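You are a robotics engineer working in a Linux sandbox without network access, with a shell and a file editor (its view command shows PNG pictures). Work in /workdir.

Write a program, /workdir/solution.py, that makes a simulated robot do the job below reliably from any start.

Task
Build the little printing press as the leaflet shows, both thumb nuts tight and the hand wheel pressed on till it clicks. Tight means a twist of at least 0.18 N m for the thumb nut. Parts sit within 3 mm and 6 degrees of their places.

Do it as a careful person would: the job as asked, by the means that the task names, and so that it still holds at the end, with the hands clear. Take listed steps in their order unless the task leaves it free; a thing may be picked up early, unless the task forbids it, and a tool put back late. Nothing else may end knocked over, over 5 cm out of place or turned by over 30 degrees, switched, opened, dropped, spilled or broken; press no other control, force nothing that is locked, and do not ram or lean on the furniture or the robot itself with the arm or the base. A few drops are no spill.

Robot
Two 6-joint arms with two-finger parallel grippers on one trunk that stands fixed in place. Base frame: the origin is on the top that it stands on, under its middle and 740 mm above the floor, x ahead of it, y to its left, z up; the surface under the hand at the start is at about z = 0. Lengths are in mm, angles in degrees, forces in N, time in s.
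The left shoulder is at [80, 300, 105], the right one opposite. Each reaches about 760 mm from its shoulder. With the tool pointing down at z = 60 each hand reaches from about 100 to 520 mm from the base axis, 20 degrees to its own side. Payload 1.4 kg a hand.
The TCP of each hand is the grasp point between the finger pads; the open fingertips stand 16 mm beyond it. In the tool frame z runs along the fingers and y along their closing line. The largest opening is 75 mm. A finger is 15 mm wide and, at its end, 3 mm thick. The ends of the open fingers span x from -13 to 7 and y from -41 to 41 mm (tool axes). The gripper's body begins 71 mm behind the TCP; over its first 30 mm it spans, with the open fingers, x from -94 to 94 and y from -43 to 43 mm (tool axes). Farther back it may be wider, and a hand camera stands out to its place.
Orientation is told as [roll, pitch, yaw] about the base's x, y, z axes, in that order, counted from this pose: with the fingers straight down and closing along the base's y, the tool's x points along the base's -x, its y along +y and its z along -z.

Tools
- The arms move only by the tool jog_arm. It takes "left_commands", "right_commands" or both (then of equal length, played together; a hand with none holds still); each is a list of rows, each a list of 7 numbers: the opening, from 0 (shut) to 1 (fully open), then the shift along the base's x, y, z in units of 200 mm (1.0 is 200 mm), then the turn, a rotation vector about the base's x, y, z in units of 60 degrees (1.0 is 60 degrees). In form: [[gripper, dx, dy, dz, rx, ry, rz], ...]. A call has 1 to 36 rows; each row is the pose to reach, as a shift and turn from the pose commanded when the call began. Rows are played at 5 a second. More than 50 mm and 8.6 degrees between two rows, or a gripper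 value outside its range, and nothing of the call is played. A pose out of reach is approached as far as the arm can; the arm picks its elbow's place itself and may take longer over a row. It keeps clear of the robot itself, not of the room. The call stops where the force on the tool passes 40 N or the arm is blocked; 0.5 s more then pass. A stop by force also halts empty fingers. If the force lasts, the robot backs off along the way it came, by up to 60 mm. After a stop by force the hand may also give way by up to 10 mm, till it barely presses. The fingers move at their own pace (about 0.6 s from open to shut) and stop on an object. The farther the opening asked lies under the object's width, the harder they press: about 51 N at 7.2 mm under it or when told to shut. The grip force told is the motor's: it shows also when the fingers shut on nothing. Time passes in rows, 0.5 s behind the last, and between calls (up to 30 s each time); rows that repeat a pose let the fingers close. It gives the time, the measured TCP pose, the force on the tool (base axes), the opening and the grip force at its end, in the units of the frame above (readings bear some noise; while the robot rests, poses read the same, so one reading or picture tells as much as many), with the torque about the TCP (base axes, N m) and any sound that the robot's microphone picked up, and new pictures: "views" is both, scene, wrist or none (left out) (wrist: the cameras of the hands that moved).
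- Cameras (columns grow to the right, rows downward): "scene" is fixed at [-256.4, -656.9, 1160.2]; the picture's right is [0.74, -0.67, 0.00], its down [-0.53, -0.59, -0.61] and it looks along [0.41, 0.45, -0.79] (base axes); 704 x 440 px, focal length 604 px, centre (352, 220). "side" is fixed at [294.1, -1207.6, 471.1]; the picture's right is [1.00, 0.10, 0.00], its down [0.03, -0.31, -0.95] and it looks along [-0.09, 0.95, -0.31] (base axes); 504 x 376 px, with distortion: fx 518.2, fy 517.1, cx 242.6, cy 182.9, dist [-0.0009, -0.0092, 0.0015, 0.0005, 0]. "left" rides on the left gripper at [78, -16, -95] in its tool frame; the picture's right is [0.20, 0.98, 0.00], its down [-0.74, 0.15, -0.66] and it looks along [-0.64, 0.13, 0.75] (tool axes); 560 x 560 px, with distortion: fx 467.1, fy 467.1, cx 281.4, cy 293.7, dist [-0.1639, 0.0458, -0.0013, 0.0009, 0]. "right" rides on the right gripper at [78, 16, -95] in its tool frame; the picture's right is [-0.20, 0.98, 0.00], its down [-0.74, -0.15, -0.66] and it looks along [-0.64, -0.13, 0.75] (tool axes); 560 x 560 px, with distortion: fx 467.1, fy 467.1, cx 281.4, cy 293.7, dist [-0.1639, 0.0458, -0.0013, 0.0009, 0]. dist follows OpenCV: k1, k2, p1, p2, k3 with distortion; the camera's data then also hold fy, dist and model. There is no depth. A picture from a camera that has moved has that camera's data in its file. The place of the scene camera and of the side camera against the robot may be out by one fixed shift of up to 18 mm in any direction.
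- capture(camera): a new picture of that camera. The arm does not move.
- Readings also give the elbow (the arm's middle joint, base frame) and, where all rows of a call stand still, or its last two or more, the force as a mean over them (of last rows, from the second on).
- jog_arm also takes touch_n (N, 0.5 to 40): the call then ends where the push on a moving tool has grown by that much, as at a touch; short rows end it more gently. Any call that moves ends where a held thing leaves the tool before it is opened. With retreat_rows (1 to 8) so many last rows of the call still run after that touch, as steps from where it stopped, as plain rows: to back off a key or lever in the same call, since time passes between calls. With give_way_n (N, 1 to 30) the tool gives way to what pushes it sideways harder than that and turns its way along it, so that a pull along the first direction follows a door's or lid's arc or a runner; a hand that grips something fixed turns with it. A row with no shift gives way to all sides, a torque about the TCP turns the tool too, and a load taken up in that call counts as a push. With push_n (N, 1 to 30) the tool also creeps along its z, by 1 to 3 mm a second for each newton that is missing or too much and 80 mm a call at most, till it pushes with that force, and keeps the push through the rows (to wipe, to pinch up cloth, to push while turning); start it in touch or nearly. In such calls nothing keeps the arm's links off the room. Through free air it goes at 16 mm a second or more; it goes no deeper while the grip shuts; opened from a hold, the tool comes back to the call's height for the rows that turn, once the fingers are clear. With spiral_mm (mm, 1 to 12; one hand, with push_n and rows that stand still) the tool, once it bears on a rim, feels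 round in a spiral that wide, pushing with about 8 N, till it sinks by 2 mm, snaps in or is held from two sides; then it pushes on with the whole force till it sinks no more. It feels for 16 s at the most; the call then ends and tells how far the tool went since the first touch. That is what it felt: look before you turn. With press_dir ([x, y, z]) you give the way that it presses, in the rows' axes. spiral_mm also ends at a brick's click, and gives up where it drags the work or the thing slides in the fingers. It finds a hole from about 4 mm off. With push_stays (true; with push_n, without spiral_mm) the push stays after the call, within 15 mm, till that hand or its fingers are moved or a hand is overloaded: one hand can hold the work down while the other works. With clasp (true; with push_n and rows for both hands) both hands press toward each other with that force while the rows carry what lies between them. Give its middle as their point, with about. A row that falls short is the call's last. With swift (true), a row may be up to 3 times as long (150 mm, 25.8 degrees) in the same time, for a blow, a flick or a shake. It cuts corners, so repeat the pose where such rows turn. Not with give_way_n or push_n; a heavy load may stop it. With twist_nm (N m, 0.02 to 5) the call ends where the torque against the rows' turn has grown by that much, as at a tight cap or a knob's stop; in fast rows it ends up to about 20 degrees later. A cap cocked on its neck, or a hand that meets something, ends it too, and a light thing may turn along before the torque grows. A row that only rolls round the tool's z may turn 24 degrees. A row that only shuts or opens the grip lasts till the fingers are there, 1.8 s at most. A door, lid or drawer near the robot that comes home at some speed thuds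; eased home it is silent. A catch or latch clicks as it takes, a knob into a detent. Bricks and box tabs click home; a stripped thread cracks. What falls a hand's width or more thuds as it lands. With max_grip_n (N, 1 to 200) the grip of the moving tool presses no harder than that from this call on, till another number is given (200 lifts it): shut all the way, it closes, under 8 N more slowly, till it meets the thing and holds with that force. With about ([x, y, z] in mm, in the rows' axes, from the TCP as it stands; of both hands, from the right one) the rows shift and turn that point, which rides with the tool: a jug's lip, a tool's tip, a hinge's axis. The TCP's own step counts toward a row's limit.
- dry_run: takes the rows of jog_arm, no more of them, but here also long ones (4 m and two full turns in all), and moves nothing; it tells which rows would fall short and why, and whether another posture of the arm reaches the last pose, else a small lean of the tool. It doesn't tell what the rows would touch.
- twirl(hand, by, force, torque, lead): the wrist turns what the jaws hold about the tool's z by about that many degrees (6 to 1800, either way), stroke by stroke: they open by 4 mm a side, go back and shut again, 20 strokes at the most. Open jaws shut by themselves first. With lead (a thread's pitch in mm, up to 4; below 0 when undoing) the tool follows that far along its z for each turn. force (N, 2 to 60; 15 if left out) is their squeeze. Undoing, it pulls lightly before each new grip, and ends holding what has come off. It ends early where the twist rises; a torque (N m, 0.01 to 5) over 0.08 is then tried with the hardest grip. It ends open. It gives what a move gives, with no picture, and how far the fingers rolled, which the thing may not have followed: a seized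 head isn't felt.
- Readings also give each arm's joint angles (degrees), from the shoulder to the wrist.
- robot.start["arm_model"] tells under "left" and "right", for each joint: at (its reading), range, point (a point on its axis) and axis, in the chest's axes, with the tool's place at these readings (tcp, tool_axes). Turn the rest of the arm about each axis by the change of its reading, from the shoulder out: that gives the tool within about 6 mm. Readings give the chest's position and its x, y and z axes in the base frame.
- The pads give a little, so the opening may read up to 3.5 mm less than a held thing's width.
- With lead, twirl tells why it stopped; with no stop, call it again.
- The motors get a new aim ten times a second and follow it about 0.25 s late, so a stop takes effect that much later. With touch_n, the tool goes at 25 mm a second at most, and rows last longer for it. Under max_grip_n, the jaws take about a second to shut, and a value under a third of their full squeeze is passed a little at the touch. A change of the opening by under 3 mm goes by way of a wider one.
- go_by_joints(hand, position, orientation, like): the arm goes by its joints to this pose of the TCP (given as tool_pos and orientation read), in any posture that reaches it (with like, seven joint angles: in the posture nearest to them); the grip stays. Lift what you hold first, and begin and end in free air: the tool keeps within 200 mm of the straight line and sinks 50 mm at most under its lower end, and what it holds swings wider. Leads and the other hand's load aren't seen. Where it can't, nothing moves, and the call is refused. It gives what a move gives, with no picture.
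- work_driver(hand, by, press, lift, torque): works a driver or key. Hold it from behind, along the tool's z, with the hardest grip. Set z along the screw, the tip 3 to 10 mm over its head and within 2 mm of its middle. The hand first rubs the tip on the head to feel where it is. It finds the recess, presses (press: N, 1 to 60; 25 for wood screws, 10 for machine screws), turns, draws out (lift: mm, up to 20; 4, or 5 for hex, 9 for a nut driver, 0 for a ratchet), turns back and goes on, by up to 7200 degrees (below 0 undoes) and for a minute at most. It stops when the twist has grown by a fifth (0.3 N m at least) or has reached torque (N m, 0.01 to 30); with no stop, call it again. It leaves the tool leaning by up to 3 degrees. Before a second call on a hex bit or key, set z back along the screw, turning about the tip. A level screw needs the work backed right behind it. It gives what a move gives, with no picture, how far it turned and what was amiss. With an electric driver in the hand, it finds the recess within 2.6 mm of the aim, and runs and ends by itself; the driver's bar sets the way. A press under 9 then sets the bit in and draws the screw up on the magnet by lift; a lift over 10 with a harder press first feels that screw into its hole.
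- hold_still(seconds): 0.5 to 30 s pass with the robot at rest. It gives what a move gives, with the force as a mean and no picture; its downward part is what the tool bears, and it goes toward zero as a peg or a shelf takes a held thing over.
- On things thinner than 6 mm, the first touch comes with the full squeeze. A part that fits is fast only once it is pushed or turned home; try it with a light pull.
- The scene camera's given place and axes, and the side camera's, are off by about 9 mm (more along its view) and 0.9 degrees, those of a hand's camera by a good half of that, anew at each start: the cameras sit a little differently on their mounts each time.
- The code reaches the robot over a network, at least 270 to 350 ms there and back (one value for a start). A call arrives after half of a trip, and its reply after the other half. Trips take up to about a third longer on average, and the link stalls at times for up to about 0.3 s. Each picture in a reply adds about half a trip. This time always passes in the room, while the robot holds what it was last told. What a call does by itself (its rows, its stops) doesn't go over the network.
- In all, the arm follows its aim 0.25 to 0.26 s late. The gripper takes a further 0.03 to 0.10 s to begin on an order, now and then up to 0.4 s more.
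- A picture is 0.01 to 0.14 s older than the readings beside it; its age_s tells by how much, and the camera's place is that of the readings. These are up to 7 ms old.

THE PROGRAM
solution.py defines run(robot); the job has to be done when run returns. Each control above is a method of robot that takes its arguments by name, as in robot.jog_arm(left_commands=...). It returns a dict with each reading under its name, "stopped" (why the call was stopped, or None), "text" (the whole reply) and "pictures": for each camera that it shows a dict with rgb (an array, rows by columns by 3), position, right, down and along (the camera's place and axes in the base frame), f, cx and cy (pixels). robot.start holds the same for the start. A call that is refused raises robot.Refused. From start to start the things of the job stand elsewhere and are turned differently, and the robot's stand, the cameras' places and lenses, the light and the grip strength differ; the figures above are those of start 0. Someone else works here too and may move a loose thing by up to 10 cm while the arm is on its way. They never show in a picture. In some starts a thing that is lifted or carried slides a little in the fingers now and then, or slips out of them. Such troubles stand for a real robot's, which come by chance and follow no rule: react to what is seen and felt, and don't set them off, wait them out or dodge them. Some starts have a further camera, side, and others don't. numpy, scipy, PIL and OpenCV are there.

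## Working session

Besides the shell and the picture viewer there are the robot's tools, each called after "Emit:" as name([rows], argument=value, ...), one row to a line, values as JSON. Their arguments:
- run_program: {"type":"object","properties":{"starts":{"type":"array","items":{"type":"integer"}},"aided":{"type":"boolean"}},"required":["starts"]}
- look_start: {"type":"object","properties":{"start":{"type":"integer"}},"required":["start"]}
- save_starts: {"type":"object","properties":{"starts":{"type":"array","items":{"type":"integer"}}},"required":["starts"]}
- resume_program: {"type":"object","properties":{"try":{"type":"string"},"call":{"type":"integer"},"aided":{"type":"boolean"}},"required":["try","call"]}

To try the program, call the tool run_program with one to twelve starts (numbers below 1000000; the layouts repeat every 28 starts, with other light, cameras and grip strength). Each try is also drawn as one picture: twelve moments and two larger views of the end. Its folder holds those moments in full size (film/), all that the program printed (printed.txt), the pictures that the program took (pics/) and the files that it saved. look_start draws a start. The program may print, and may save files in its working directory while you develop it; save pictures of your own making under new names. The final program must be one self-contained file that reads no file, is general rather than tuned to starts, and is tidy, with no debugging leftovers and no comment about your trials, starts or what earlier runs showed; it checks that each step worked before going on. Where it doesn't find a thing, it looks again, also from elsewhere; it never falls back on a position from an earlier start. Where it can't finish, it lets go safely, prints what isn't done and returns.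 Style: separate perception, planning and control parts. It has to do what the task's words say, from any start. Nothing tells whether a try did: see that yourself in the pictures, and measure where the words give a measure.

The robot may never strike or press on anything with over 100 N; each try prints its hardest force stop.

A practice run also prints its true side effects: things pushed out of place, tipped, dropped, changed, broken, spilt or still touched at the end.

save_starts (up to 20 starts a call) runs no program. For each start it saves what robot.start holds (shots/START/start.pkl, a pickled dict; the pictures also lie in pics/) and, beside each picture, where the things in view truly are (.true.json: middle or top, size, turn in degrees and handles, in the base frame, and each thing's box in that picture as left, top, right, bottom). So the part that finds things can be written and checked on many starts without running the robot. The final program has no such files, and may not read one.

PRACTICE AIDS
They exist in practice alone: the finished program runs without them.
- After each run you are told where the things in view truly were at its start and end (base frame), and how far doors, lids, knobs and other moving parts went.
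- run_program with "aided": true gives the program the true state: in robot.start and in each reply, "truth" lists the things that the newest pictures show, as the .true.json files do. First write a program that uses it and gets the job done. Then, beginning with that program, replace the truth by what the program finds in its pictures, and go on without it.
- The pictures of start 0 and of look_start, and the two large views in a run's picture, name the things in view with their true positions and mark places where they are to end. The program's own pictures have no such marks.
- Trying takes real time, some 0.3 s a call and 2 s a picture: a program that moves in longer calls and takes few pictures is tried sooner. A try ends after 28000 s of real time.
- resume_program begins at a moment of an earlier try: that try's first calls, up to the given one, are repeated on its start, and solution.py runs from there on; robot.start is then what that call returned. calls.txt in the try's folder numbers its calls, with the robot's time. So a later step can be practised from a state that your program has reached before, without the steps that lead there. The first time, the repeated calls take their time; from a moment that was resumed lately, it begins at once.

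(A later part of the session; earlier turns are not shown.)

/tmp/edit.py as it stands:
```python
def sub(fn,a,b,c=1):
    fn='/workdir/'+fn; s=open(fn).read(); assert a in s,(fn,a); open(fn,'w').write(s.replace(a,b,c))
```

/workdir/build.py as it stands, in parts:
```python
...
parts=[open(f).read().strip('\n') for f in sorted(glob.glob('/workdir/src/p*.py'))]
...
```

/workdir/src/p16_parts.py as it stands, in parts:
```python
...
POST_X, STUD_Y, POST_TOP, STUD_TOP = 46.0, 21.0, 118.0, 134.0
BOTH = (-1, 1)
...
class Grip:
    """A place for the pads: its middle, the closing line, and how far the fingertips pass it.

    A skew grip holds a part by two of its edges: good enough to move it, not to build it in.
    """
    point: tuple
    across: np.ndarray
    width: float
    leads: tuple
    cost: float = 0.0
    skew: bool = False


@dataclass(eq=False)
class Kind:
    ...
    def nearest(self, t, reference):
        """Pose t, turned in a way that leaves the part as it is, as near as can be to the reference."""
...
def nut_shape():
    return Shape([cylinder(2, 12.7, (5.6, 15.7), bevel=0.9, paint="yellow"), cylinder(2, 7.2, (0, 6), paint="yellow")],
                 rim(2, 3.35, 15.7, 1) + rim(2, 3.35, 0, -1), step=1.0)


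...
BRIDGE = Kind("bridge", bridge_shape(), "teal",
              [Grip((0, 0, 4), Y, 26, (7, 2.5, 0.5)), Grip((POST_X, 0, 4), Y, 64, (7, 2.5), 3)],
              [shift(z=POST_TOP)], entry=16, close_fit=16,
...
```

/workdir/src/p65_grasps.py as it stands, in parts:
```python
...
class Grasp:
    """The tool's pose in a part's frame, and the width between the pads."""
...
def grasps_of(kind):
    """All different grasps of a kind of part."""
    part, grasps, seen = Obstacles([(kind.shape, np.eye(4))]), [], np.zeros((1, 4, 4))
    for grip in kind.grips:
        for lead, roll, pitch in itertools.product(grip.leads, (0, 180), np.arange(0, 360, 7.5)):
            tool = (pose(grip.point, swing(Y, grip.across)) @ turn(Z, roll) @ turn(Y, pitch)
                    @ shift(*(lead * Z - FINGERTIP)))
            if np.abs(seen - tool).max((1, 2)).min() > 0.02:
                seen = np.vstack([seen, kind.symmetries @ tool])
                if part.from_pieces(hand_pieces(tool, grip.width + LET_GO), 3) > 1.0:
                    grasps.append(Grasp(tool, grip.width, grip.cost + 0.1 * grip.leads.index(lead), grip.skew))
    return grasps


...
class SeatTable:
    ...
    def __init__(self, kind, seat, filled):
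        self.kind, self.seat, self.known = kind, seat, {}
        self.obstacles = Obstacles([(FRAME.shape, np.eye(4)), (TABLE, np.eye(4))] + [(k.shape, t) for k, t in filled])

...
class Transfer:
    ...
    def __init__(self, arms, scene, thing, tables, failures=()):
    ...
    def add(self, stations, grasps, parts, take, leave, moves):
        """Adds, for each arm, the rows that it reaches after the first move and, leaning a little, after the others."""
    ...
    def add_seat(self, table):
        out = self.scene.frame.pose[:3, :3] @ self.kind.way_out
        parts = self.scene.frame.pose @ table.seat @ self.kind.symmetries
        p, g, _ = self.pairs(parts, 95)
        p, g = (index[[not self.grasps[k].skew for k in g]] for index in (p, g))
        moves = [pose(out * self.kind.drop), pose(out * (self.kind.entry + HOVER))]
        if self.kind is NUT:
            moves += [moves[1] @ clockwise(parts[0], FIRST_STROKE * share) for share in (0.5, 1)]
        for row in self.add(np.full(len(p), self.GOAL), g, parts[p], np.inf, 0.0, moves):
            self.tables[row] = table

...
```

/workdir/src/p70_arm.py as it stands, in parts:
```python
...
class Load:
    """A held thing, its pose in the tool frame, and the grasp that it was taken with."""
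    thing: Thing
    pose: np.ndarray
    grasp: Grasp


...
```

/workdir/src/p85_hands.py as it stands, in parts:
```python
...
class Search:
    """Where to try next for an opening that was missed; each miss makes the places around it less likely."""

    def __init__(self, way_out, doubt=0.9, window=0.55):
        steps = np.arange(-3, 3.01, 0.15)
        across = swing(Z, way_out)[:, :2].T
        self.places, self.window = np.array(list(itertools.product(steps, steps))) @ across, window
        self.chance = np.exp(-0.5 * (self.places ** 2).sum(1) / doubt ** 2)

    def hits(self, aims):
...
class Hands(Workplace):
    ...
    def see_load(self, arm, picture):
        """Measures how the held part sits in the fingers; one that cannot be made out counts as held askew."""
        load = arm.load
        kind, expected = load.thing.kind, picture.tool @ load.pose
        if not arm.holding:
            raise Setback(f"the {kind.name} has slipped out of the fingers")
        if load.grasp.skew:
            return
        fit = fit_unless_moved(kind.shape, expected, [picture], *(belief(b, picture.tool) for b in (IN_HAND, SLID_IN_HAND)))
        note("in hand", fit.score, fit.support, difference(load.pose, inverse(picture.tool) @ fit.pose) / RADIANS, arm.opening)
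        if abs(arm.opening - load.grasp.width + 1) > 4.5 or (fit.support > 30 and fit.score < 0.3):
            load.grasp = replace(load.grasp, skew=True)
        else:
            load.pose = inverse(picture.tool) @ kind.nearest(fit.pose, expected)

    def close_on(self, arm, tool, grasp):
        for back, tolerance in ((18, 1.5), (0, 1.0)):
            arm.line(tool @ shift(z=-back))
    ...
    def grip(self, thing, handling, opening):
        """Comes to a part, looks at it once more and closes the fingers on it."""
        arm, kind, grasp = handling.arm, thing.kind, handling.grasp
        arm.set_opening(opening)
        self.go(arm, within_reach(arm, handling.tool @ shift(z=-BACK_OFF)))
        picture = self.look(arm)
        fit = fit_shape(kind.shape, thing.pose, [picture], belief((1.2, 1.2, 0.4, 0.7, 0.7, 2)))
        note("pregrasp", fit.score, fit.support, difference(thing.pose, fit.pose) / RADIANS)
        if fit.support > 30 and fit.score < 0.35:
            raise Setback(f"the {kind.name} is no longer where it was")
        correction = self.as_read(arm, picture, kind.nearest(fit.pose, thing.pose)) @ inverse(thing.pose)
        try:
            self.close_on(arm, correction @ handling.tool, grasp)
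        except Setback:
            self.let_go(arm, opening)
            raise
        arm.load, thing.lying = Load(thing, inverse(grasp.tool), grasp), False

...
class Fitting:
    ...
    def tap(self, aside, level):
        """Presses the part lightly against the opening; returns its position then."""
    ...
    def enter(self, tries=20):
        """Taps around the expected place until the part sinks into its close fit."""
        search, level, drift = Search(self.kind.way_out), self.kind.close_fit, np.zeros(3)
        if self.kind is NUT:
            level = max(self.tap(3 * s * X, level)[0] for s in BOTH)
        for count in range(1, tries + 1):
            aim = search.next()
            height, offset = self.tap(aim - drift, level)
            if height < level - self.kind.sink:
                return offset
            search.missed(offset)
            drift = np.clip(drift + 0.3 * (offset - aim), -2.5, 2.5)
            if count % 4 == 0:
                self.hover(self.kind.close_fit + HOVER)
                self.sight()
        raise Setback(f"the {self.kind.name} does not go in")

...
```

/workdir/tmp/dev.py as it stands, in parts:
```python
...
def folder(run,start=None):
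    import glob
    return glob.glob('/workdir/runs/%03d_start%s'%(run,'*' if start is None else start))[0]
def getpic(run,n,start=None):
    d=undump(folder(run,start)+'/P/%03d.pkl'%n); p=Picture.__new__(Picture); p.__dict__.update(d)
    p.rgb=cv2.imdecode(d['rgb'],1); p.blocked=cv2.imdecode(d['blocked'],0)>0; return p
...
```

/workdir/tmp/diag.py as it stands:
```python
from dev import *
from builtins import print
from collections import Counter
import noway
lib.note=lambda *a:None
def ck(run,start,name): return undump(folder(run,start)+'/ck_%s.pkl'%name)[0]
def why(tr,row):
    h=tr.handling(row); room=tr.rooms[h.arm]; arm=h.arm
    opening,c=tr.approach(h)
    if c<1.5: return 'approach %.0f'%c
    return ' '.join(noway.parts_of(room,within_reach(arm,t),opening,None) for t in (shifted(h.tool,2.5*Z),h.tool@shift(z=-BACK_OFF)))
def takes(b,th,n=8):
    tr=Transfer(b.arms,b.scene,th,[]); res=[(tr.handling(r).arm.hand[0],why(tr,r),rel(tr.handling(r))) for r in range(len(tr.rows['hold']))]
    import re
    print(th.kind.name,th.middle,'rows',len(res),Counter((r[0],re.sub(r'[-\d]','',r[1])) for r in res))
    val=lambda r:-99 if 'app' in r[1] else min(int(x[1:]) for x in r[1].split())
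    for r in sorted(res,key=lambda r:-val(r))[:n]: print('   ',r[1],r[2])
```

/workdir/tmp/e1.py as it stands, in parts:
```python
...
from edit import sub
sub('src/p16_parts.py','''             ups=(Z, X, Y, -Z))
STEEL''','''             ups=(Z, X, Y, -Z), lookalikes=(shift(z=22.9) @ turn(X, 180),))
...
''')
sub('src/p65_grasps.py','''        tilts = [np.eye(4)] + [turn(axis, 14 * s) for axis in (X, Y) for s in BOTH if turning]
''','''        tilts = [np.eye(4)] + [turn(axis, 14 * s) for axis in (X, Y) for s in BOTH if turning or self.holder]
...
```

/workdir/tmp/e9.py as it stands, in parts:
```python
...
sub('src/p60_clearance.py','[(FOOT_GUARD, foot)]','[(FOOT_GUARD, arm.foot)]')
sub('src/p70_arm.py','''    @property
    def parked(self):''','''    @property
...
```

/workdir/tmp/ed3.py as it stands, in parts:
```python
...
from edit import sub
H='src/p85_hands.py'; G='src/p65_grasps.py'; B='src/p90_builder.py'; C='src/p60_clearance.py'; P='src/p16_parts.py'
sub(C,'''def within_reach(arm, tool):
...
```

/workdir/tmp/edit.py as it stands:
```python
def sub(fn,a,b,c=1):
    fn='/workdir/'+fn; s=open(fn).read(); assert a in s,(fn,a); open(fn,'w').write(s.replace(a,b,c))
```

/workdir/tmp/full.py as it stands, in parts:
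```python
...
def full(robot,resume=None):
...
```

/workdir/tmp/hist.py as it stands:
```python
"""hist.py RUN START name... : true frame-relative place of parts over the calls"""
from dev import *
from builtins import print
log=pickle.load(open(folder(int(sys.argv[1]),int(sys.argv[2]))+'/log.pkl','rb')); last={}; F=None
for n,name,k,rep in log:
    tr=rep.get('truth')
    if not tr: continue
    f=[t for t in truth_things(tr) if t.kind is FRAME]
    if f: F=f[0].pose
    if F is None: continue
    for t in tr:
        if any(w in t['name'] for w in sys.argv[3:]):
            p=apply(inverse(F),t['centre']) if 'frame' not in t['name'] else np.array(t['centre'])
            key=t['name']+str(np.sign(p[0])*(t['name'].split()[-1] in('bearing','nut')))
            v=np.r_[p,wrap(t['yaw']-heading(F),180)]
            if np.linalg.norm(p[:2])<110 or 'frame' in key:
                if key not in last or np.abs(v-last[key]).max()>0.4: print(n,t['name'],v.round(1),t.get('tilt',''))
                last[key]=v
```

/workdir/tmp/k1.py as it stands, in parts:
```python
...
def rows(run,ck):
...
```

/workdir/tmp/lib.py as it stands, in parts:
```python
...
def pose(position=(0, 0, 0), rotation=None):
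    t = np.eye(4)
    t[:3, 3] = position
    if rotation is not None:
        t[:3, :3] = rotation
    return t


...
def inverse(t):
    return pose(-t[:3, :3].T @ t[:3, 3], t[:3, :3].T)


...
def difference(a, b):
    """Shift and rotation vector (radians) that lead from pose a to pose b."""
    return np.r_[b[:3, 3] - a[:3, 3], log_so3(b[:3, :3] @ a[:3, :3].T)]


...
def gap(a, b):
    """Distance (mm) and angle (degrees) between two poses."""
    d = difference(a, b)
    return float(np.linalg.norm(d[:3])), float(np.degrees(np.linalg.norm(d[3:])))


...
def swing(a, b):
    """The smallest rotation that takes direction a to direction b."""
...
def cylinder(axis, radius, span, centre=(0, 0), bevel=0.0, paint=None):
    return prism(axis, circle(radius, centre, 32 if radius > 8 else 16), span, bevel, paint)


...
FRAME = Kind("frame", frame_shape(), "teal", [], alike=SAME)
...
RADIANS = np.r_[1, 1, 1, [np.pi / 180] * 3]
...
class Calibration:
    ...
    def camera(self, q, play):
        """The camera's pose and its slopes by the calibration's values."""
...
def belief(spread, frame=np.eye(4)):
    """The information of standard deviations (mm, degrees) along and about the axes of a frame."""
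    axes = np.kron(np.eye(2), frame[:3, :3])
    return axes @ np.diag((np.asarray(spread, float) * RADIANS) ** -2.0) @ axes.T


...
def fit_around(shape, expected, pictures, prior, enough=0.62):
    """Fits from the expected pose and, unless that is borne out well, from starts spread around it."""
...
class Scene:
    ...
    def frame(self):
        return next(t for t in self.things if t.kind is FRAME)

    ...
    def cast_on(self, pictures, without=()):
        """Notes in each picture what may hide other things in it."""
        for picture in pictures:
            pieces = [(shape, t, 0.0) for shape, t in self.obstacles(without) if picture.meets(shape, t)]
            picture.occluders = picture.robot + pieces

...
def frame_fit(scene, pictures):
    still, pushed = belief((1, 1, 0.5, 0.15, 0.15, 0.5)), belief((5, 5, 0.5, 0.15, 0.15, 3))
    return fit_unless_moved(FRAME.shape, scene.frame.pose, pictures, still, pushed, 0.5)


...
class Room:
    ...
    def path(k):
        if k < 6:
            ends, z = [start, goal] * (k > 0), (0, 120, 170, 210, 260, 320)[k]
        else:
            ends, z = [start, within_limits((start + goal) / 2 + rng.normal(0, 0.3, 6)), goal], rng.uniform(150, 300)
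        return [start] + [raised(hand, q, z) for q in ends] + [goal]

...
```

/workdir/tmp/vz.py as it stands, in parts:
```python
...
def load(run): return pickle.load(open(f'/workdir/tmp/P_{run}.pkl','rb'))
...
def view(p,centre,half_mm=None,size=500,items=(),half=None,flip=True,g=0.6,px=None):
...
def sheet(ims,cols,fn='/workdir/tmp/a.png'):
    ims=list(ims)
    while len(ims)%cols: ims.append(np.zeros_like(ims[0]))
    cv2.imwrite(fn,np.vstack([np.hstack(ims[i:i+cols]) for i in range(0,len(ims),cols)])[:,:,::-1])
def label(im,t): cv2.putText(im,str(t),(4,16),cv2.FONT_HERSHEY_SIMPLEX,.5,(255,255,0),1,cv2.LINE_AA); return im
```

```bash
cd /workdir; cat > tmp/e2.py <<'E'
import sys; sys.path.insert(0,'tmp')
from edit import sub
sub('src/p16_parts.py','cylinder(2, 12.7, (5.6','cylinder(2, 12.5, (5.6')
sub('src/p70_arm.py','''    """A held thing, its pose in the tool frame, and the grasp that it was taken with."""
    thing: Thing
    pose: np.ndarray
    grasp: Grasp
''','''    """A held thing, the grasp that it was taken with, its pose in the tool frame, and that pose since it last slid."""
    thing: Thing
    grasp: Grasp
    pose: np.ndarray
    anchor: np.ndarray
''')
sub('src/p85_hands.py','Load(thing, inverse(grasp.tool), grasp)','Load(thing, grasp, inverse(grasp.tool), inverse(grasp.tool))')
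sub('src/p85_hands.py','load.thing.kind, picture.tool @ load.pose','load.thing.kind, picture.tool @ load.anchor')
sub('src/p85_hands.py','''            load.pose = inverse(picture.tool) @ kind.nearest(fit.pose, expected)
''','''            load.pose = inverse(picture.tool) @ kind.nearest(fit.pose, expected)
            distance, angle = gap(load.pose @ pose(kind.middle), load.anchor @ pose(kind.middle))
            load.anchor = load.pose if distance > 2.5 or angle > 4 else load.anchor
''')
sub('src/p85_hands.py','''    def __init__(self, way_out, doubt=0.9, window=0.55):
        steps = np.arange(-3, 3.01, 0.15)
        across = swing(Z, way_out)[:, :2].T
        self.places, self.window = np.array(list(itertools.product(steps, steps))) @ across, window
        self.chance = np.exp(-0.5 * (self.places ** 2).sum(1) / doubt ** 2)
''','''    def __init__(self, way_out, centre=0.0, doubt=1.2, window=0.6):
        steps = np.arange(-3.6, 3.61, 0.18)
        offsets = np.array(list(itertools.product(steps, steps))) @ swing(Z, way_out)[:, :2].T
        self.places, self.window = centre + offsets, window
        self.chance = (1 + (offsets ** 2).sum(1) / doubt ** 2) ** -1.5
''')
sub('src/p85_hands.py','''            level = max(self.tap(3 * s * X, level)[0] for s in BOTH)
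''','''            (low, place), (level, _) = sorted((self.tap(3 * s * X, level) for s in BOTH), key=lambda tap: tap[0])
            search = Search(Z, place) if low < level - self.kind.sink else search
''')
sub('src/p16_parts.py','''    cost: float = 0.0
    skew: bool = False
''','''    cost: float = 0.0
    cost_at_seat: float = 0.0
    skew: bool = False
''')
sub('src/p16_parts.py','Grip((POST_X, 0, 4), Y, 64, (7, 2.5), 3)]','Grip((POST_X, 0, 4), Y, 64, (7, 2.5), 3, 14)]')
sub('src/p65_grasps.py','''    cost: float = 0.0
    skew: bool = False
''','''    cost: float
    cost_at_seat: float
    skew: bool
''')
sub('src/p65_grasps.py','''                    grasps.append(Grasp(tool, grip.width, grip.cost + 0.1 * grip.leads.index(lead), grip.skew))''',
'''                    cost = grip.cost + 0.1 * grip.leads.index(lead)
                    grasps.append(Grasp(tool, grip.width, cost, grip.cost_at_seat, grip.skew))''')
sub('src/p65_grasps.py','''        for row in self.add(np.full(len(p), self.GOAL), g, parts[p], np.inf, 0.0, moves):''','''        costs = np.array([self.grasps[k].cost_at_seat for k in g])
        for row in self.add(np.full(len(p), self.GOAL), g, parts[p], np.inf, costs, moves):''')
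E
python3 tmp/e2.py; python3 build.py; grep -n "!!\|NOWAY" runs/030_start128/dev.txt | cut -c1-250;  grep -n "!!\|NOWAY" runs/030_start112/dev.txt | cut -c1-250
```

```text
38:[106 78/738s]   !! the left arm stopped: left hand out of reach, approached as far as the arm can
260:[638 202/2861s]   !! the fingers have met something on their way
291:[724 280/3318s]   !! the left arm stopped: left hand out of reach, approached as far as the arm can
377:[1033 358/4997s]   !! the thumb nut is not to be found
153:[405 233/1957s]   !! the fingers have met something on their way
159:[425 239/2009s]   !! the fingers have met something on their way
165:[445 244/2061s]   !! the fingers have met something on their way
184:[513 254/2219s]   !! the left arm stopped: left hand out of reach, approached as far as the arm can
224:[608 269/2469s]   !! the black roller is not in its place
```

```bash
cd /workdir; f=runs/030_start128/dev.txt; sed -n '32,40p;255,263p;286,294p;360,380p' $f | cut -c1-230; cat > tmp/lg.py <<'E'
"""lg.py RUN START A B: calls"""
from dev import *
from builtins import print
log=pickle.load(open(folder(int(sys.argv[1]),int(sys.argv[2]))+'/log.pkl','rb'))
for n,name,k,rep in log:
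    if int(sys.argv[3])<=n<=int(sys.argv[4]):
        h=[x for x in('left','right') if x+'_commands' in k]
        if not h: print(n,name,k); continue
        h=h[0]; rows=np.array(k[h+'_commands'])
        print(n,h[0],len(rows),(rows[-1]*[75,200,200,200,60,60,60]).round(1),rep[h+'_tool_pos'],np.round(rep[h+'_joint angles']),'F',np.round(rep[h+'_contact_force']),rep['stopped'] or '',{a:b for a,b in rep.items() if 'reach' in a or a=='heard'} or '')
E
cd tmp; python3 lg.py 30 128 104 107; python3 lg.py 30 128 722 725;  python3 lg.py 30 112 511 514
```

```text
[97 74/704s]  p36 release 18.25 [-0.2  0.4  0. ]
[105 77/734s]  p38 examine brass bearing 2 0.81 374 [  0.3   0.1  -0.1  -0.3   0.1 179.9]
[105 77/734s]  p38 sits [-0.2 -0.1 -0.1] 0.2
[105 77/734s] DONE brass0 [-0.  -0.4  0.4] rss 408
[105 78/735s] CK brass0 call 105
[105 78/735s] BEGIN brass1
[106 78/738s]   !! the left arm stopped: left hand out of reach, approached as far as the arm can
[110 80/747s]  p40 examine brass bearing 2 0.77 562 [ 0.1 -0.5  0.9  0.2 -0.  -0.8]
[110 82/749s]  p40 plan ['l tcp[187. 373.  28.] lean1 w19 q[ 35. -11. 137.  58.   1. -41.] g[-0.  1. 22.]', 'l tcp[310. 121.  28.] lean0 w19 q[-40.  20. 104.  60.   3.  48.] g[-0.  1. 22.]', 'r tcp[310. 113.  25.] lean38 w19 q[ 55
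[625 198/2821s] CK thumb0 call 625
[625 198/2821s] BEGIN thumb1
[629 200/2838s]  p136 examine thumb nut 2 0.71 254 [-0.2 -0.4  0.  -2.   1.8  1.7]
[629 201/2839s]  p136 plan ['r tcp[277. 238.  25.] lean37 w25 q[ 63.  54.  50.  45. -29. -41.] g[-8.  0. 19.]', 'r tcp[130. 208. 150.] lean37 w25 q[ 80.  30.  65.  46. -16. -17.] g[-8.  0. 19.]']
[633 202/2854s]  p137 pregrasp 0.81 153 [-0.1  0.6  0.1  1.2  0.4 -0.5]
[638 202/2861s]   !! the fingers have met something on their way
[641 202/2866s] PRINT Setback with the thumb nut: the fingers have met something on their way.
[646 229/2921s]  p139 examine frame 2 0.5 464 [ 2.3  4.4 -4.3  1.6  0.5  0.2]
[648 265/2987s]  p140 examine frame 3 0.48 695 [ 2.1  4.6 -2.5  1.2 -0.2 -0.4]
[716 279/3269s]  p148 in hand 0.79 109 [-0.1  0.   0.1 -0.1 -0.1  0.1] 23.8
[716 279/3269s]  p148 frame 0.71 157 [-2.8  1.3  0.6  0.  -0.   0.6]
[718 280/3278s]  p148 tap [1.5 0.7 0. ] 1.8 0.8 [ 1.8 -0.1  0. ]
[720 280/3288s]  p148 tap [1.1 0.7 0. ] 1.8 0.5 [1.1 0.1 0. ]
[723 280/3302s]  p148 tap [-0.8  0.5  0. ] 1.8 -1.5 [-1.6  0.4  0. ]
[724 280/3318s]   !! the left arm stopped: left hand out of reach, approached as far as the arm can
[726 280/3327s]  p148 pull 23.59
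[727 280/3333s]  p148 release 5.9 [-1.2  0.3  0. ]
[736 284/3363s]  p150 examine thumb nut 2 0.74 254 [  -0.2    1.     7.7   -1.6    3.2 -165.3]
[871 288/4289s]  p151 turn 1852.28 0.18 True [-1.2 -0.7  0.2]
[873 288/4302s]  p151 turn 1881.36 0.18 True [-1.2 -1.4 -0.3]
[875 288/4313s]  p151 turn 1910.88 0.18 True [-1.4  0.  -0.3]
[877 288/4326s]  p151 turn 1940.04 0.18 True [-1.  -0.7 -1.2]
[879 288/4340s]  p151 turn 1969.34 0.18 True [-1.5 -0.1 -0.7]
[881 288/4353s]  p151 turn 1999.04 0.18 True [-0.4 -2.  -0.2]
[883 288/4369s]  p151 turn 2028.88 0.18 True [ 0.5 -1.9 -0.3]
[885 288/4382s]  p151 turn 2058.27 0.18 True [-1.2 -0.8 -0. ]
[887 288/4397s]  p151 turn 2087.92 0.18 True [-0.4 -0.9 -0.2]
[889 288/4413s]  p151 turn 2117.39 0.18 True [-0.7 -1.4 -0.5]
[891 288/4433s]  p151 turn 2146.27 0.18 True [-1.  -0.6 -0.7]
[893 288/4446s]  p151 turn 2161.69 0.18 False [-1.2 -0.1 -0.7]
[894 288/4458s]  p151 turn 2172.69 0.35 False [-1.4  0.6 -0.4]
[896 288/4479s]  p151 turn 2188.94 0.35 False [-0.1 -0.9  4.6]
[904 293/4511s]  p153 examine thumb nut 2 0.36 260 [  -0.4   -0.7   -7.7   -2.1    2.3 -162.6]
[906 295/4521s]  p154 examine thumb nut 3 0.41 421 [  -0.2   -0.9   -4.5   -3.1    3.1 -166.7]
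[908 300/4533s]  p155 examine thumb nut 4 0.4 518 [  -0.3   -0.7   -8.6   -1.3    1.6 -165.1]
[1033 358/4997s]   !! the thumb nut is not to be found
[1033 358/4997s] PRINT Setback with the thumb nut: the thumb nut is not to be found.
[1035 359/5007s] CRASH Traceback (most recent call last):
  File "/workdir/tmp/full.py", line 46, in full
104 l 28 [ 75.   51.7   7.2 -43.5  -7.6  39.1  99.9] [232.6, 211.4, 108.2] [ -9. -18.   0. 133.  75.  63.  97.] F [1. 0. 2.]  
105 capture {'camera': 'left'}
106 l 12 [ 75.  -38.4 168.3 -56.7   5.9 -14.1  33.3] [194.6, 381.3, 60.0] [-75. -17.   0. 144.  64.  64.  60.] F [ 1. -1.  1.]  {'left hand out of reach, approached as far as the arm can': "row 11 (row 11: the arm would meet the robot's body; short by 5.0 mm and 0.0 degrees)"}
107 l 10 [ 75.    4.8   4.5  -7.3  -4.4   4.6 -16.1] [197.9, 385.8, 53.8] [-67.  -2.   0. 134.  68.  69.  53.] F [-2.  1.  1.]  
722 l 6 [ 0.   0.4  0.3 -1.1 -0.  -0.1  0. ] [125.2, 230.1, 155.6] [ 67. -49.   0. 126.  86. 112.  47.] F [2. 0. 1.]  
723 l 7 [ 0.  -1.7  1.9 -7.7  0.6  0.6 -0.1] [126.1, 230.4, 151.0] [ 66. -50.   0. 127.  85. 112.  47.] F [ 2. -1.  2.]  
724 l 15 [  0.   -0.4  -6.6  -0.2  -6.7   1.  -40.3] [122.7, 227.4, 149.5] [ 39. -56.   0. 129.  78.  83.  -4.] F [-0. -1.  5.]  {'left hand out of reach, approached as far as the arm can': "row 13 (row 13: the arm would meet the robot's body; short by 1.0 mm and 5.0 degrees)"}
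725 l 3 [0. 0. 0. 0. 0. 0. 0.] [122.8, 227.4, 149.5] [ 39. -56.   0. 129.  78.  83.  -4.] F [-0. -0.  4.]  
511 l 3 [75.  0.  0.  0.  0.  0.  0.] [312.0, 99.5, 156.1] [23.  4.  0. 98. 65. 70. 45.] F [0. 0. 0.]  
512 capture {'camera': 'left'}
513 l 27 [  75.     9.2    6.8   60.3    7.4  -47.4 -152.2] [318.8, 115.5, 210.7] [ 37.   5.   0.  79.  88.  78. -89.] F [-2.  1. -2.]  {'left hand out of reach, approached as far as the arm can': 'row 26 (row 26: joint 4 at its end (1 is at the shoulder); short by 6.0 mm and 7.0 degrees)'}
514 l 9 [ 75.  -10.8  -5.4 -62.7   4.   -3.8 -21.3] [307.6, 109.6, 147.8] [  40.    1.    0.   98.   76.   81. -108.] F [ 4. -2.  2.]  
```

```bash
cd /workdir/tmp; export OMP_NUM_THREADS=1; sed -n '263,272p' ../runs/030_start128/dev.txt | cut -c1-200; python3 lg.py 30 128 634 639; cat > d8.py <<'E'
from diag import *
from vz import view,sheet,label
b=ck(30,128,'thumb0'); ims=[]; print(b.scene.frame.pose)
for n in (138,139,140,141,152,153):
    p=getpic(30,n,128); b.scene.cast_on([p],[b.scene.frame]); fit=frame_fit(b.scene,[p]); print(n,p.hand,round(fit.score,2),fit.support,difference(b.scene.frame.pose,fit.pose)/RADIANS, p.sighting is not None)
    ims+=[label(view(p,None,None,400,[(FRAME.shape,fit.pose)],half=280,px=(280,280)),n)]
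sheet(ims,3)
E
python3 d8.py; python3 hist.py 30 128 frame | tail -5
```

```text
[648 265/2987s]  p140 examine frame 3 0.48 695 [ 2.1  4.6 -2.5  1.2 -0.2 -0.4]
[652 268/3023s]  p142 examine thumb nut 2 0.74 256 [-0.2  0.3  0.   1.3  0.5  1.1]
[652 271/3028s]  p142 plan ['l tcp[273. 253.  25.] lean37 w25 q[  4.  -4. 134.  53.  39.  83.] g[-8.  0. 19.]', 'l tcp[123. 219. 148.] lean37 w25 q[-73. -53. 130.  84. -27. -51.] g[-8.  0. 19.]']
[656 272/3044s]  p143 pregrasp 0.79 153 [ 0.  -0.2  0.2 -1.6 -0.5  0.2]
[664 272/3055s]  p143 closed 23.8 25 [-0.2 -0.9  1.  -0.1 -0.4  0.1]
[666 273/3061s]  p144 in hand 0.76 111 [-0.8 -0.1  0.7  0.1 -1.8 -0. ] 23.8
[666 273/3061s]  p144 plan ['l tcp[122. 219. 148.] lean36 w25 q[-70. -52. 130.  83. -25. -49.] g[-8.  0. 19.]']
[668 273/3075s]  p145 in hand 0.76 110 [-0.1  0.   0.4  0.   0.   0. ] 23.8
[668 273/3075s]  p145 frame 0.66 113 [-2.8  2.8  1.4  0.1 -0.   1.1]
[672 274/3083s]  p146 in hand 0.8 110 [ 0.3  0.1 -0.4 -0.  -0.1  0. ] 23.8
634 r 7 [ 32.   -5.3  12.4 -18.1   1.1   0.3   0.1] [278.9, 227.2, 52.6] [ 62.  50.   0.  54.  44.  60. -42.] F [ 8. 10.  2.]  
635 r 1 [32.  -2.5  0.7 -1.6 -0.2  0.2  0.1] [274.8, 226.1, 45.4] [ 62.  51.   0.  56.  44.  60. -42.] F [ -8. -11.  -2.]  
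636 r 1 [32.   1.2  1.7  4.9  0.4 -0.3 -0.1] [276.7, 229.0, 55.8] [ 62.  50.   0.  54.  44.  60. -42.] F [4. 9. 2.]  
637 r 1 [32.  -0.5 -0.9 -4.5 -0.5  0.1  0.1] [276.6, 226.7, 47.5] [ 62.  51.   0.  55.  44.  60. -42.] F [-6. -8. -2.]  
638 r 1 [32.  -0.5  1.2  3.   0.2  0.1  0.2] [274.9, 230.2, 56.8] [ 62.  51.   0.  53.  45.  59. -42.] F [-3. -5. -2.]  
639 r 5 [32.  -0.   1.5  6.1  0.5 -0.1  0.1] [276.0, 232.6, 61.5] [ 62.  51.   0.  51.  46.  59. -42.] F [0. 0. 0.]  
[[ -1.    -0.02  -0.   174.28]
 [  0.02  -1.     0.   193.28]
 [ -0.     0.     1.     5.13]
 [  0.     0.     0.     1.  ]]
138 left 0.54 224 [-0.85  1.43 -0.12  0.44 -0.15 -0.68] True
139 left 0.53 233 [ 1.61  4.07 -0.02  0.27 -0.13  0.46] True
140 left 0.5 233 [ 0.2   3.93 -0.02  0.44 -0.07 -0.04] True
141 left 0.72 83 [-0.15  0.3  -0.22 -0.07  0.07  0.12] True
152 left 0.42 53 [-0.65  1.98 -0.64 -0.11 -0.08  0.14] False
153 left 0.6 153 [-1.35  1.85 -0.19  0.18  0.13 -1.26] True
838 press frame [174. 189.  73.   0.] 0
839 press frame [173. 189.  73.   0.] 0
840 press frame [174. 189.  73.   0.] 0
841 press frame [173. 189.  73.   0.] 0
881 press frame [173. 190.  73.   0.] 0
```

View /workdir/tmp/a.png

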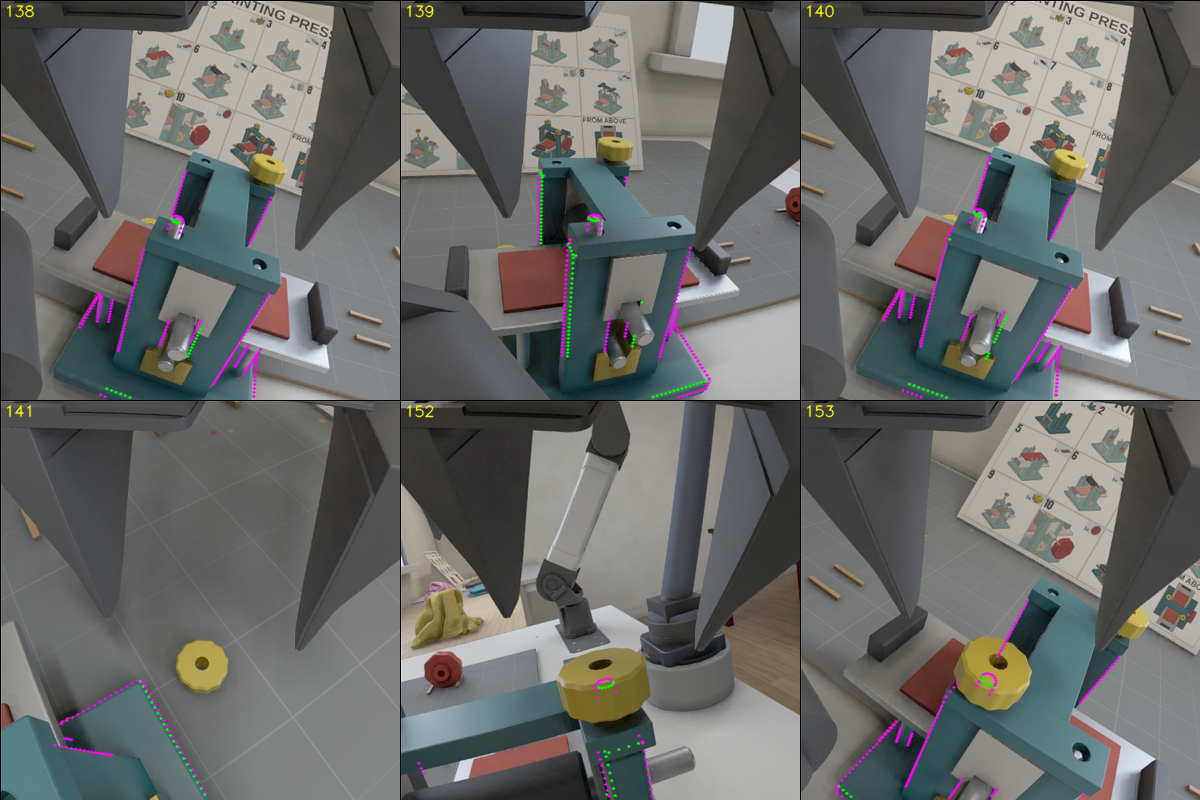

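```bash
cd /workdir; cat src/p30_calibration.py; sed -n 150,204p src/p20_camera.py
```

```text
# =============================================================================
# PERCEPTION: what an arm's readings mean in the world
# =============================================================================
# The world frame lies along the board's grid, near the base frame, with z = 0 on the table.

RADIANS = np.r_[1, 1, 1, [np.pi / 180] * 3]
JOINT_PLAY = np.radians(0.15)


def carried(frame, target):
    """How shifts and turns (degrees) along the axes of a frame displace a target pose."""
    r = frame[:3, :3]
    lever = np.cross(r.T, target[:3, 3] - frame[:3, 3]).T
    return np.block([[r, lever], [np.zeros((3, 3)), r]]) * RADIANS


@dataclass
class Sighting:
    """A camera pose measured on the grid, with the joint readings that belong to it."""
    q: np.ndarray
    play: np.ndarray
    pose: np.ndarray
    noise: np.ndarray


class Calibration:
    """The base pose, joint zeros, sag, play and camera mount of one arm."""

    BASE, ZERO, SAG, PLAY, MOUNT = (slice(k, k + 6) for k in range(0, 30, 6))
    MEAN = np.r_[0, 0, 0, 0, -0.8, 0, np.zeros(6), 0, 0.03, 0.04, 0.2, 0.4, 0, -0.14, [-0.03] * 5, np.zeros(6)]
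    SPREAD = np.r_[40, 40, 2.5, 0.3, 0.5, 4, 0.01, 0.7, 0.7, 3.5, 2, 3, 0.001, 0.03, 0.03, 0.1, 0.2, 0.001,
                   0.05, [0.03] * 5, 3.5, 3.5, 9, 0.4, 0.4, 0.4]
    SCATTER = np.diag((np.r_[[0.35] * 3, [0.07] * 3] * RADIANS) ** 2)

    def __init__(self, hand, nominal_mount):
        self.hand, self.nominal_mount = hand, nominal_mount
        self.finger_sighting = None
        self.forget()

    def forget(self):
        self.values, self.covariance, self.sightings = self.MEAN.copy(), np.diag(self.SPREAD ** 2), []

    @property
    def base(self):
        foot = pose(arm_base(self.hand))
        return foot @ twist(self.values[self.BASE] * RADIANS) @ inverse(foot)

    @property
    def mount(self):
        return self.nominal_mount @ twist(self.values[self.MOUNT] * RADIANS)

    def joint_errors(self, q, play):
        torques = gravity_torques(link_poses(self.hand, q))
        return np.radians(self.values[self.ZERO] + self.values[self.SAG] * torques + self.values[self.PLAY] * play)

    def links(self, q, play=0.0):
        """The true poses of the links at the joint readings q."""
        return self.base @ np.array(link_poses(self.hand, q + self.joint_errors(q, play)))

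    def tool(self, q, play=0.0):
        return self.links(q, play)[-1] @ pose(TCP_OFFSET)

    def joints(self, tool):
        """The joint readings at which the tool has this true pose (or these, roughly)."""
        q = backward(self.hand, inverse(self.base) @ tool)
        if q.ndim > 1 or np.isnan(q).any():
            return q - np.radians(self.values[self.ZERO])
        return q - self.joint_errors(q - np.radians(self.values[self.ZERO]), 0.0)

    def camera(self, q, play):
        """The camera's pose and its slopes by the calibration's values."""
        links = self.links(q, play)
        camera = links[-1] @ pose(TCP_OFFSET) @ self.mount
        joints = np.stack([carried(link, camera)[:, 3:] @ axis for link, axis in zip(links, JOINT_AXES)], 1)
        foot = carried(pose(apply(self.base, arm_base(self.hand))), camera)
        return camera, np.hstack([foot, joints, joints * gravity_torques(links), joints * play,
                                  carried(camera, camera)])

    def refit(self, rounds=1):
        for _ in range(rounds):
            normal, pull = np.diag(self.SPREAD ** -2.0), (self.MEAN - self.values) / self.SPREAD ** 2
            for s in self.sightings:
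                camera, slopes = self.camera(s.q, s.play)
                miss, weight = difference(camera, s.pose), np.linalg.inv(s.noise + self.SCATTER)
                if len(self.sightings) > 6:
                    weight = weight / (1 + miss @ weight @ miss / 40)
                normal += slopes.T @ weight @ slopes
                pull += slopes.T @ weight @ miss
            if self.finger_sighting is not None:
                mount, weight = self.finger_sighting
                slopes = carried(self.mount, self.mount)
                normal[self.MOUNT, self.MOUNT] += slopes.T @ weight @ slopes
                pull[self.MOUNT] += slopes.T @ weight @ difference(self.mount, mount)
            self.covariance = np.linalg.inv(normal)
            self.values = self.values + self.covariance @ pull

    def sight(self, picture, q, play):
        """Measures the camera's pose on the grid, up to whole squares; None if too little of it shows."""
        camera, slopes = self.camera(q, play)
        doubt = np.sqrt(np.diag(slopes @ self.covariance @ slopes.T))
        found = locate_on_grid(grid_line_points(picture), shift(z=-BOARD_TOP) @ camera, doubt[:3].max() > 3)
        if found is None:
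            return None
        return Sighting(q, play, shift(z=BOARD_TOP) @ found[0], np.linalg.inv(found[1] + 1e-6 * np.eye(6)))

    def learn(self, sighting):
        """Takes the sighting in if, moved by whole squares, it agrees with what is known."""
        camera, slopes = self.camera(sighting.q, sighting.play)
        weight = np.linalg.inv(slopes @ self.covariance @ slopes.T + sighting.noise + self.SCATTER)
        nearest = np.round((camera - sighting.pose)[:2, 3] / GRID_PITCH)
        options = [shift(*(nearest + step) * GRID_PITCH) @ sighting.pose
                   for step in itertools.product((-1, 0, 1), repeat=2)]
        surprise = [difference(camera, t) @ weight @ difference(camera, t) for t in options]
        if min(surprise) > 60:
            return False
        sighting.pose = options[int(np.argmin(surprise))]
        self.sightings = self.sightings[:16] + self.sightings[16:][-40:] + [sighting]
        self.refit(3 if len(self.sightings) < 6 else 1)
        return True

    def learn_afresh(self, sightings):
        """Starts from the one sighting that most of the others agree with."""
        def start_from(first):
            self.forget()
            return sum(self.learn(s) for s in sorted(sightings, key=lambda s: np.abs(s.q - first.q).sum()))

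        counts = []
        for first in sightings:
            counts.append(start_from(first))
            if counts[-1] >= 0.8 * len(sightings):
                return
        if counts:
            start_from(sightings[int(np.argmax(counts))])

    def move_world(self, squares):
        for s in self.sightings:
            s.pose = shift(*squares * GRID_PITCH) @ s.pose
        self.values[:2] += squares * GRID_PITCH
        self.refit(2)

    def best_pose(self, q, play, sighting):
        """The camera's pose from the readings and the grid together."""
        camera = self.camera(q, play)[0]
        if not any(sighting is s for s in self.sightings):
            return camera
        gain = self.SCATTER @ np.linalg.inv(self.SCATTER + sighting.noise)
        return displaced(camera, gain @ difference(camera, sighting.pose))


def tie_together(left, right, start):
    """Shifts the right arm's world by whole squares so that both arms agree on it."""
    read = [read_pose(start, c.hand) for c in (left, right)]
    true = [c.tool(backward(c.hand, t))[:3, 3] for c, t in zip((left, right), read)]
    yaw = (left.values[5] + right.values[5]) / 2
    expected = true[0] + apply(turn(Z, yaw), read[1][:3, 3] - read[0][:3, 3])
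    right.move_world(np.round((expected - true[1])[:2] / GRID_PITCH))
    keep &= stats[labels[v, u], 2:4].max(1) >= 12
    if keep.sum() < 50:
        return np.zeros((0, 3)), np.zeros((0, 3))
    points, along = points[keep], normal[keep] @ [[0, 1], [-1, 0]]
    rays = picture.rays(points)
    return rays, unit(np.cross(rays, picture.rays(points + along)))


def locate_on_grid(lines, guess, rough):
    """The camera's pose over the grid (whose lines lie at whole pitches, at z = 0), or None.

    Returns the pose and the 6 x 6 information of its shift and turn.
    """
    rays, planes = lines
    if len(rays) < 150:
        return None
    t = guess.copy()
    for width in (0.16, 0.1, 0.06, 0.04, 0.03, 0.03) if rough else ():
        n = planes @ t[:3, :3].T
        axis = np.eye(3)[np.argmin(np.abs(n[:, :2]), 1)]
        miss = (n * axis).sum(1)
        w = np.exp(-(miss / width) ** 2) * ((rays @ t[2, :3]) < -0.35)
        j = np.cross(n, axis)
        t[:3, :3] = exp_so3(np.linalg.solve((j.T * w) @ j + 0.3 * np.eye(3), -(j.T * w) @ miss)) @ t[:3, :3]
    n = planes @ t[:3, :3].T
    d = rays @ t[:3, :3].T
    keep = (np.abs(n[:, :2]).min(1) < 0.11) & (unit(d)[:, 2] < -0.33)
    if keep.sum() < 150:
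        return None
    rays, d, across = rays[keep], d[keep], 1 - np.argmin(np.abs(n[keep, :2]), 1)
    index = np.arange(len(rays))
    if rough:
        heights = t[2, 3] + np.arange(-30, 30.1, 1.0)
        waves = np.exp(2j * np.pi / GRID_PITCH * heights[:, None] * (-d[index, across] / d[:, 2]))
        sums = np.stack([waves[:, across == k].sum(1) for k in (0, 1)], 1)
        best = np.argmax(np.abs(sums).sum(1) * (1 - 0.15 * ((heights - t[2, 3]) / 30) ** 2))
        t[2, 3] = heights[best]
        t[:2, 3] += wrap(-np.angle(sums[best]) * GRID_PITCH / (2 * np.pi) - t[:2, 3], GRID_PITCH)
    for width in (16, 10, 6, 4, 2.5, 1.5, 1.0, 0.8, 0.8):
        d = rays @ t[:3, :3].T
        depth = -t[2, 3] / np.minimum(d[:, 2], -1e-3)
        miss = wrap(t[across, 3] + depth * d[index, across], GRID_PITCH)
        slope = np.eye(3)[across] - np.outer(d[index, across] / d[:, 2], Z)
        per_pixel = depth * np.linalg.norm(slope @ t[:3, :2], axis=1) / 467
        j = np.c_[slope, np.cross(d * depth[:, None], slope)] / per_pixel[:, None]
        miss = miss / per_pixel
        w = 1 / (1 + (miss / width) ** 2) ** 2
        info = (j.T * w) @ j
        t = displaced(t, np.linalg.solve(info + np.diag([0.05] * 3 + [2000] * 3), -(j.T * w) @ miss))
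    good = np.abs(miss) < 0.8
    cell = np.round((t[across, 3] + depth * d[index, across]) / GRID_PITCH)
    counts = [(np.unique(cell[good & (across == k)], return_counts=True)[1] >= 25).sum() for k in (0, 1)]
    if min(counts) < 2 or sum(counts) < 5 or good.sum() < 200 or good.mean() < 0.3:
        return None
    return t, info * min(1.0, 300 / good.sum())
```

```bash
cd /workdir/tmp; export OMP_NUM_THREADS=1; cat > d8.py <<'E'
from diag import *
from vz import view,sheet,label
b=ck(30,128,'thumb0'); ims=[]; c=b.arms[0].calibration
print(c.values.round(2)); F=b.scene.frame.pose
for n in (133,134,138,139,140,141,145,150,152,153,154,155):
    p=getpic(30,n,128); b.scene.cast_on([p],[b.scene.frame])
    if p.hand!='left': continue
    cam,sl=c.camera(p.q,p.play); sd=np.sqrt(np.diag(sl@c.covariance@sl.T))/RADIANS
    fit=fit_around(FRAME.shape,F,[p],belief((5,5,5,1.5,1.5,1.5)),0.9)
    print(n,np.degrees(p.q).round(),'sd',sd.round(1),'grid',p.sighting and (difference(cam,p.sighting.pose)/RADIANS).round(1),'used',(difference(cam,p.pose)/RADIANS).round(1),'| frame %.2f'%fit.score,(difference(F,fit.pose)/RADIANS).round(1))
    if n in (138,139,140): ims+=[label(view(p,None,None,600,[(FRAME.shape,fit.pose)],half=200,px=(280,200)),n)]
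sheet(ims[:2],2)
E
python3 d8.py
```

```text
[-19.65  -6.1    0.43  -0.3   -0.8    1.66   0.    -0.17   0.01  -4.1   -2.77   3.5    0.     0.05   0.08   0.24   0.77  -0.    -0.09  -0.01  -0.01  -0.03  -0.03  -0.03   1.07  -0.15   0.55   0.3
   0.12   0.15]
133 [-18. -37. 118.  80.   8. -97.] sd [0.1 0.1 0.1 0.  0.  0. ] grid [ 0.6  0.2  0.6 -0.2 -0.   0.2] used [ 0.5  0.   0.3 -0.2 -0.1  0.2] | frame 0.80 [-0.1 -0.   0.3 -0.   0.1  0.1]
134 [-56. -21. 113.  82.  -2.  77.] sd [0.1 0.2 0.1 0.  0.  0. ] grid [-0.  -1.  -0.1 -0.   0.2 -0.2] used [-0.4 -0.9 -0.3 -0.1  0.1 -0.1] | frame 0.89 [-0.   0.1  0.3 -0.1 -0.   0.1]
138 [-45. -49. 124.  85.  -3. -46.] sd [0.1 0.2 0.1 0.  0.  0. ] grid [ 0.9  0.9  0.3 -1.5 -0.3  0.7] used [-0.   0.1  0.   0.   0.  -0. ] | frame 0.69 [-3.3  3.1 -1.9  1.5  0.9 -0.7]
139 [-52. -48. 124.  85.  -5. -23.] sd [0.1 0.2 0.1 0.  0.  0. ] grid [-1.1  0.8 -0.9 -1.6 -0.3 -0.4] used [-0.   0.1  0.   0.   0.  -0. ] | frame 0.72 [ 0.2  6.5 -0.6  1.7  0.3  0.4]
140 [-45. -49. 125.  85.  -2. -46.] sd [0.1 0.2 0.1 0.  0.  0. ] grid [-0.4  0.7  0.7 -1.6 -0.4  0. ] used [ 0.  0. -0.  0. -0.  0.] | frame 0.69 [-1.4  5.8 -1.8  1.6  0.6 -0. ]
141 [  2.   8. 112.  72.  12. -45.] sd [0.1 0.1 0.1 0.  0.  0. ] grid [ 0.7  0.6 -0.4  0.1 -0.1 -0. ] used [ 0.7  0.6 -0.3  0.1 -0.1 -0. ] | frame 0.82 [-0.2  0.7 -1.2  1.6  2.   0.3]
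145 [-69. -48. 121.  87. -25. -48.] sd [0.2 0.2 0.2 0.  0.  0. ] grid [ 0.5  0.  -0.4 -1.6 -0.7 -0.8] used [-0.   0.2 -0.  -0.  -0.  -0. ] | frame 0.68 [-1.8  7.5 -2.9  1.2  0.1  0.7]
152 [-34. -51. 129.  84.  34.  77.] sd [0.2 0.2 0.1 0.  0.  0. ] grid None used [-0.   0.2 -0.   0.   0.1 -0. ] | frame 0.51 [-1.6  1.   4.1  0.2  0.5  1.5]
153 [-14. -46. 126.  81.  10. -33.] sd [0.1 0.1 0.1 0.  0.  0. ] grid [-0.2  0.1  0.  -0.4 -0.6  0.3] used [ 1.7  2.4  0.7 -0.3 -0.  -0.6] | frame 0.64 [-1.6  1.9 -1.6  0.1  0.3 -1.5]
154 [-39. -41. 122.  81.  12.  17.] sd [0.1 0.1 0.1 0.  0.  0. ] grid [ 0.1 -0.7 -1.1 -0.7 -0.1  0.1] used [ 2.4 -1.2 -0.2  0.3  0.1 -0.7] | frame 0.76 [-1.4  3.5 -0.6  1.3  0.4 -1.4]
155 [-38. -59. 126.  80.  -1. -24.] sd [0.2 0.1 0.1 0.  0.  0. ] grid None used [ 3.4 -0.5  0.1 -0.   0.1 -1. ] | frame 0.58 [ 0.6  4.1  2.   1.7 -0.7 -1.2]
```

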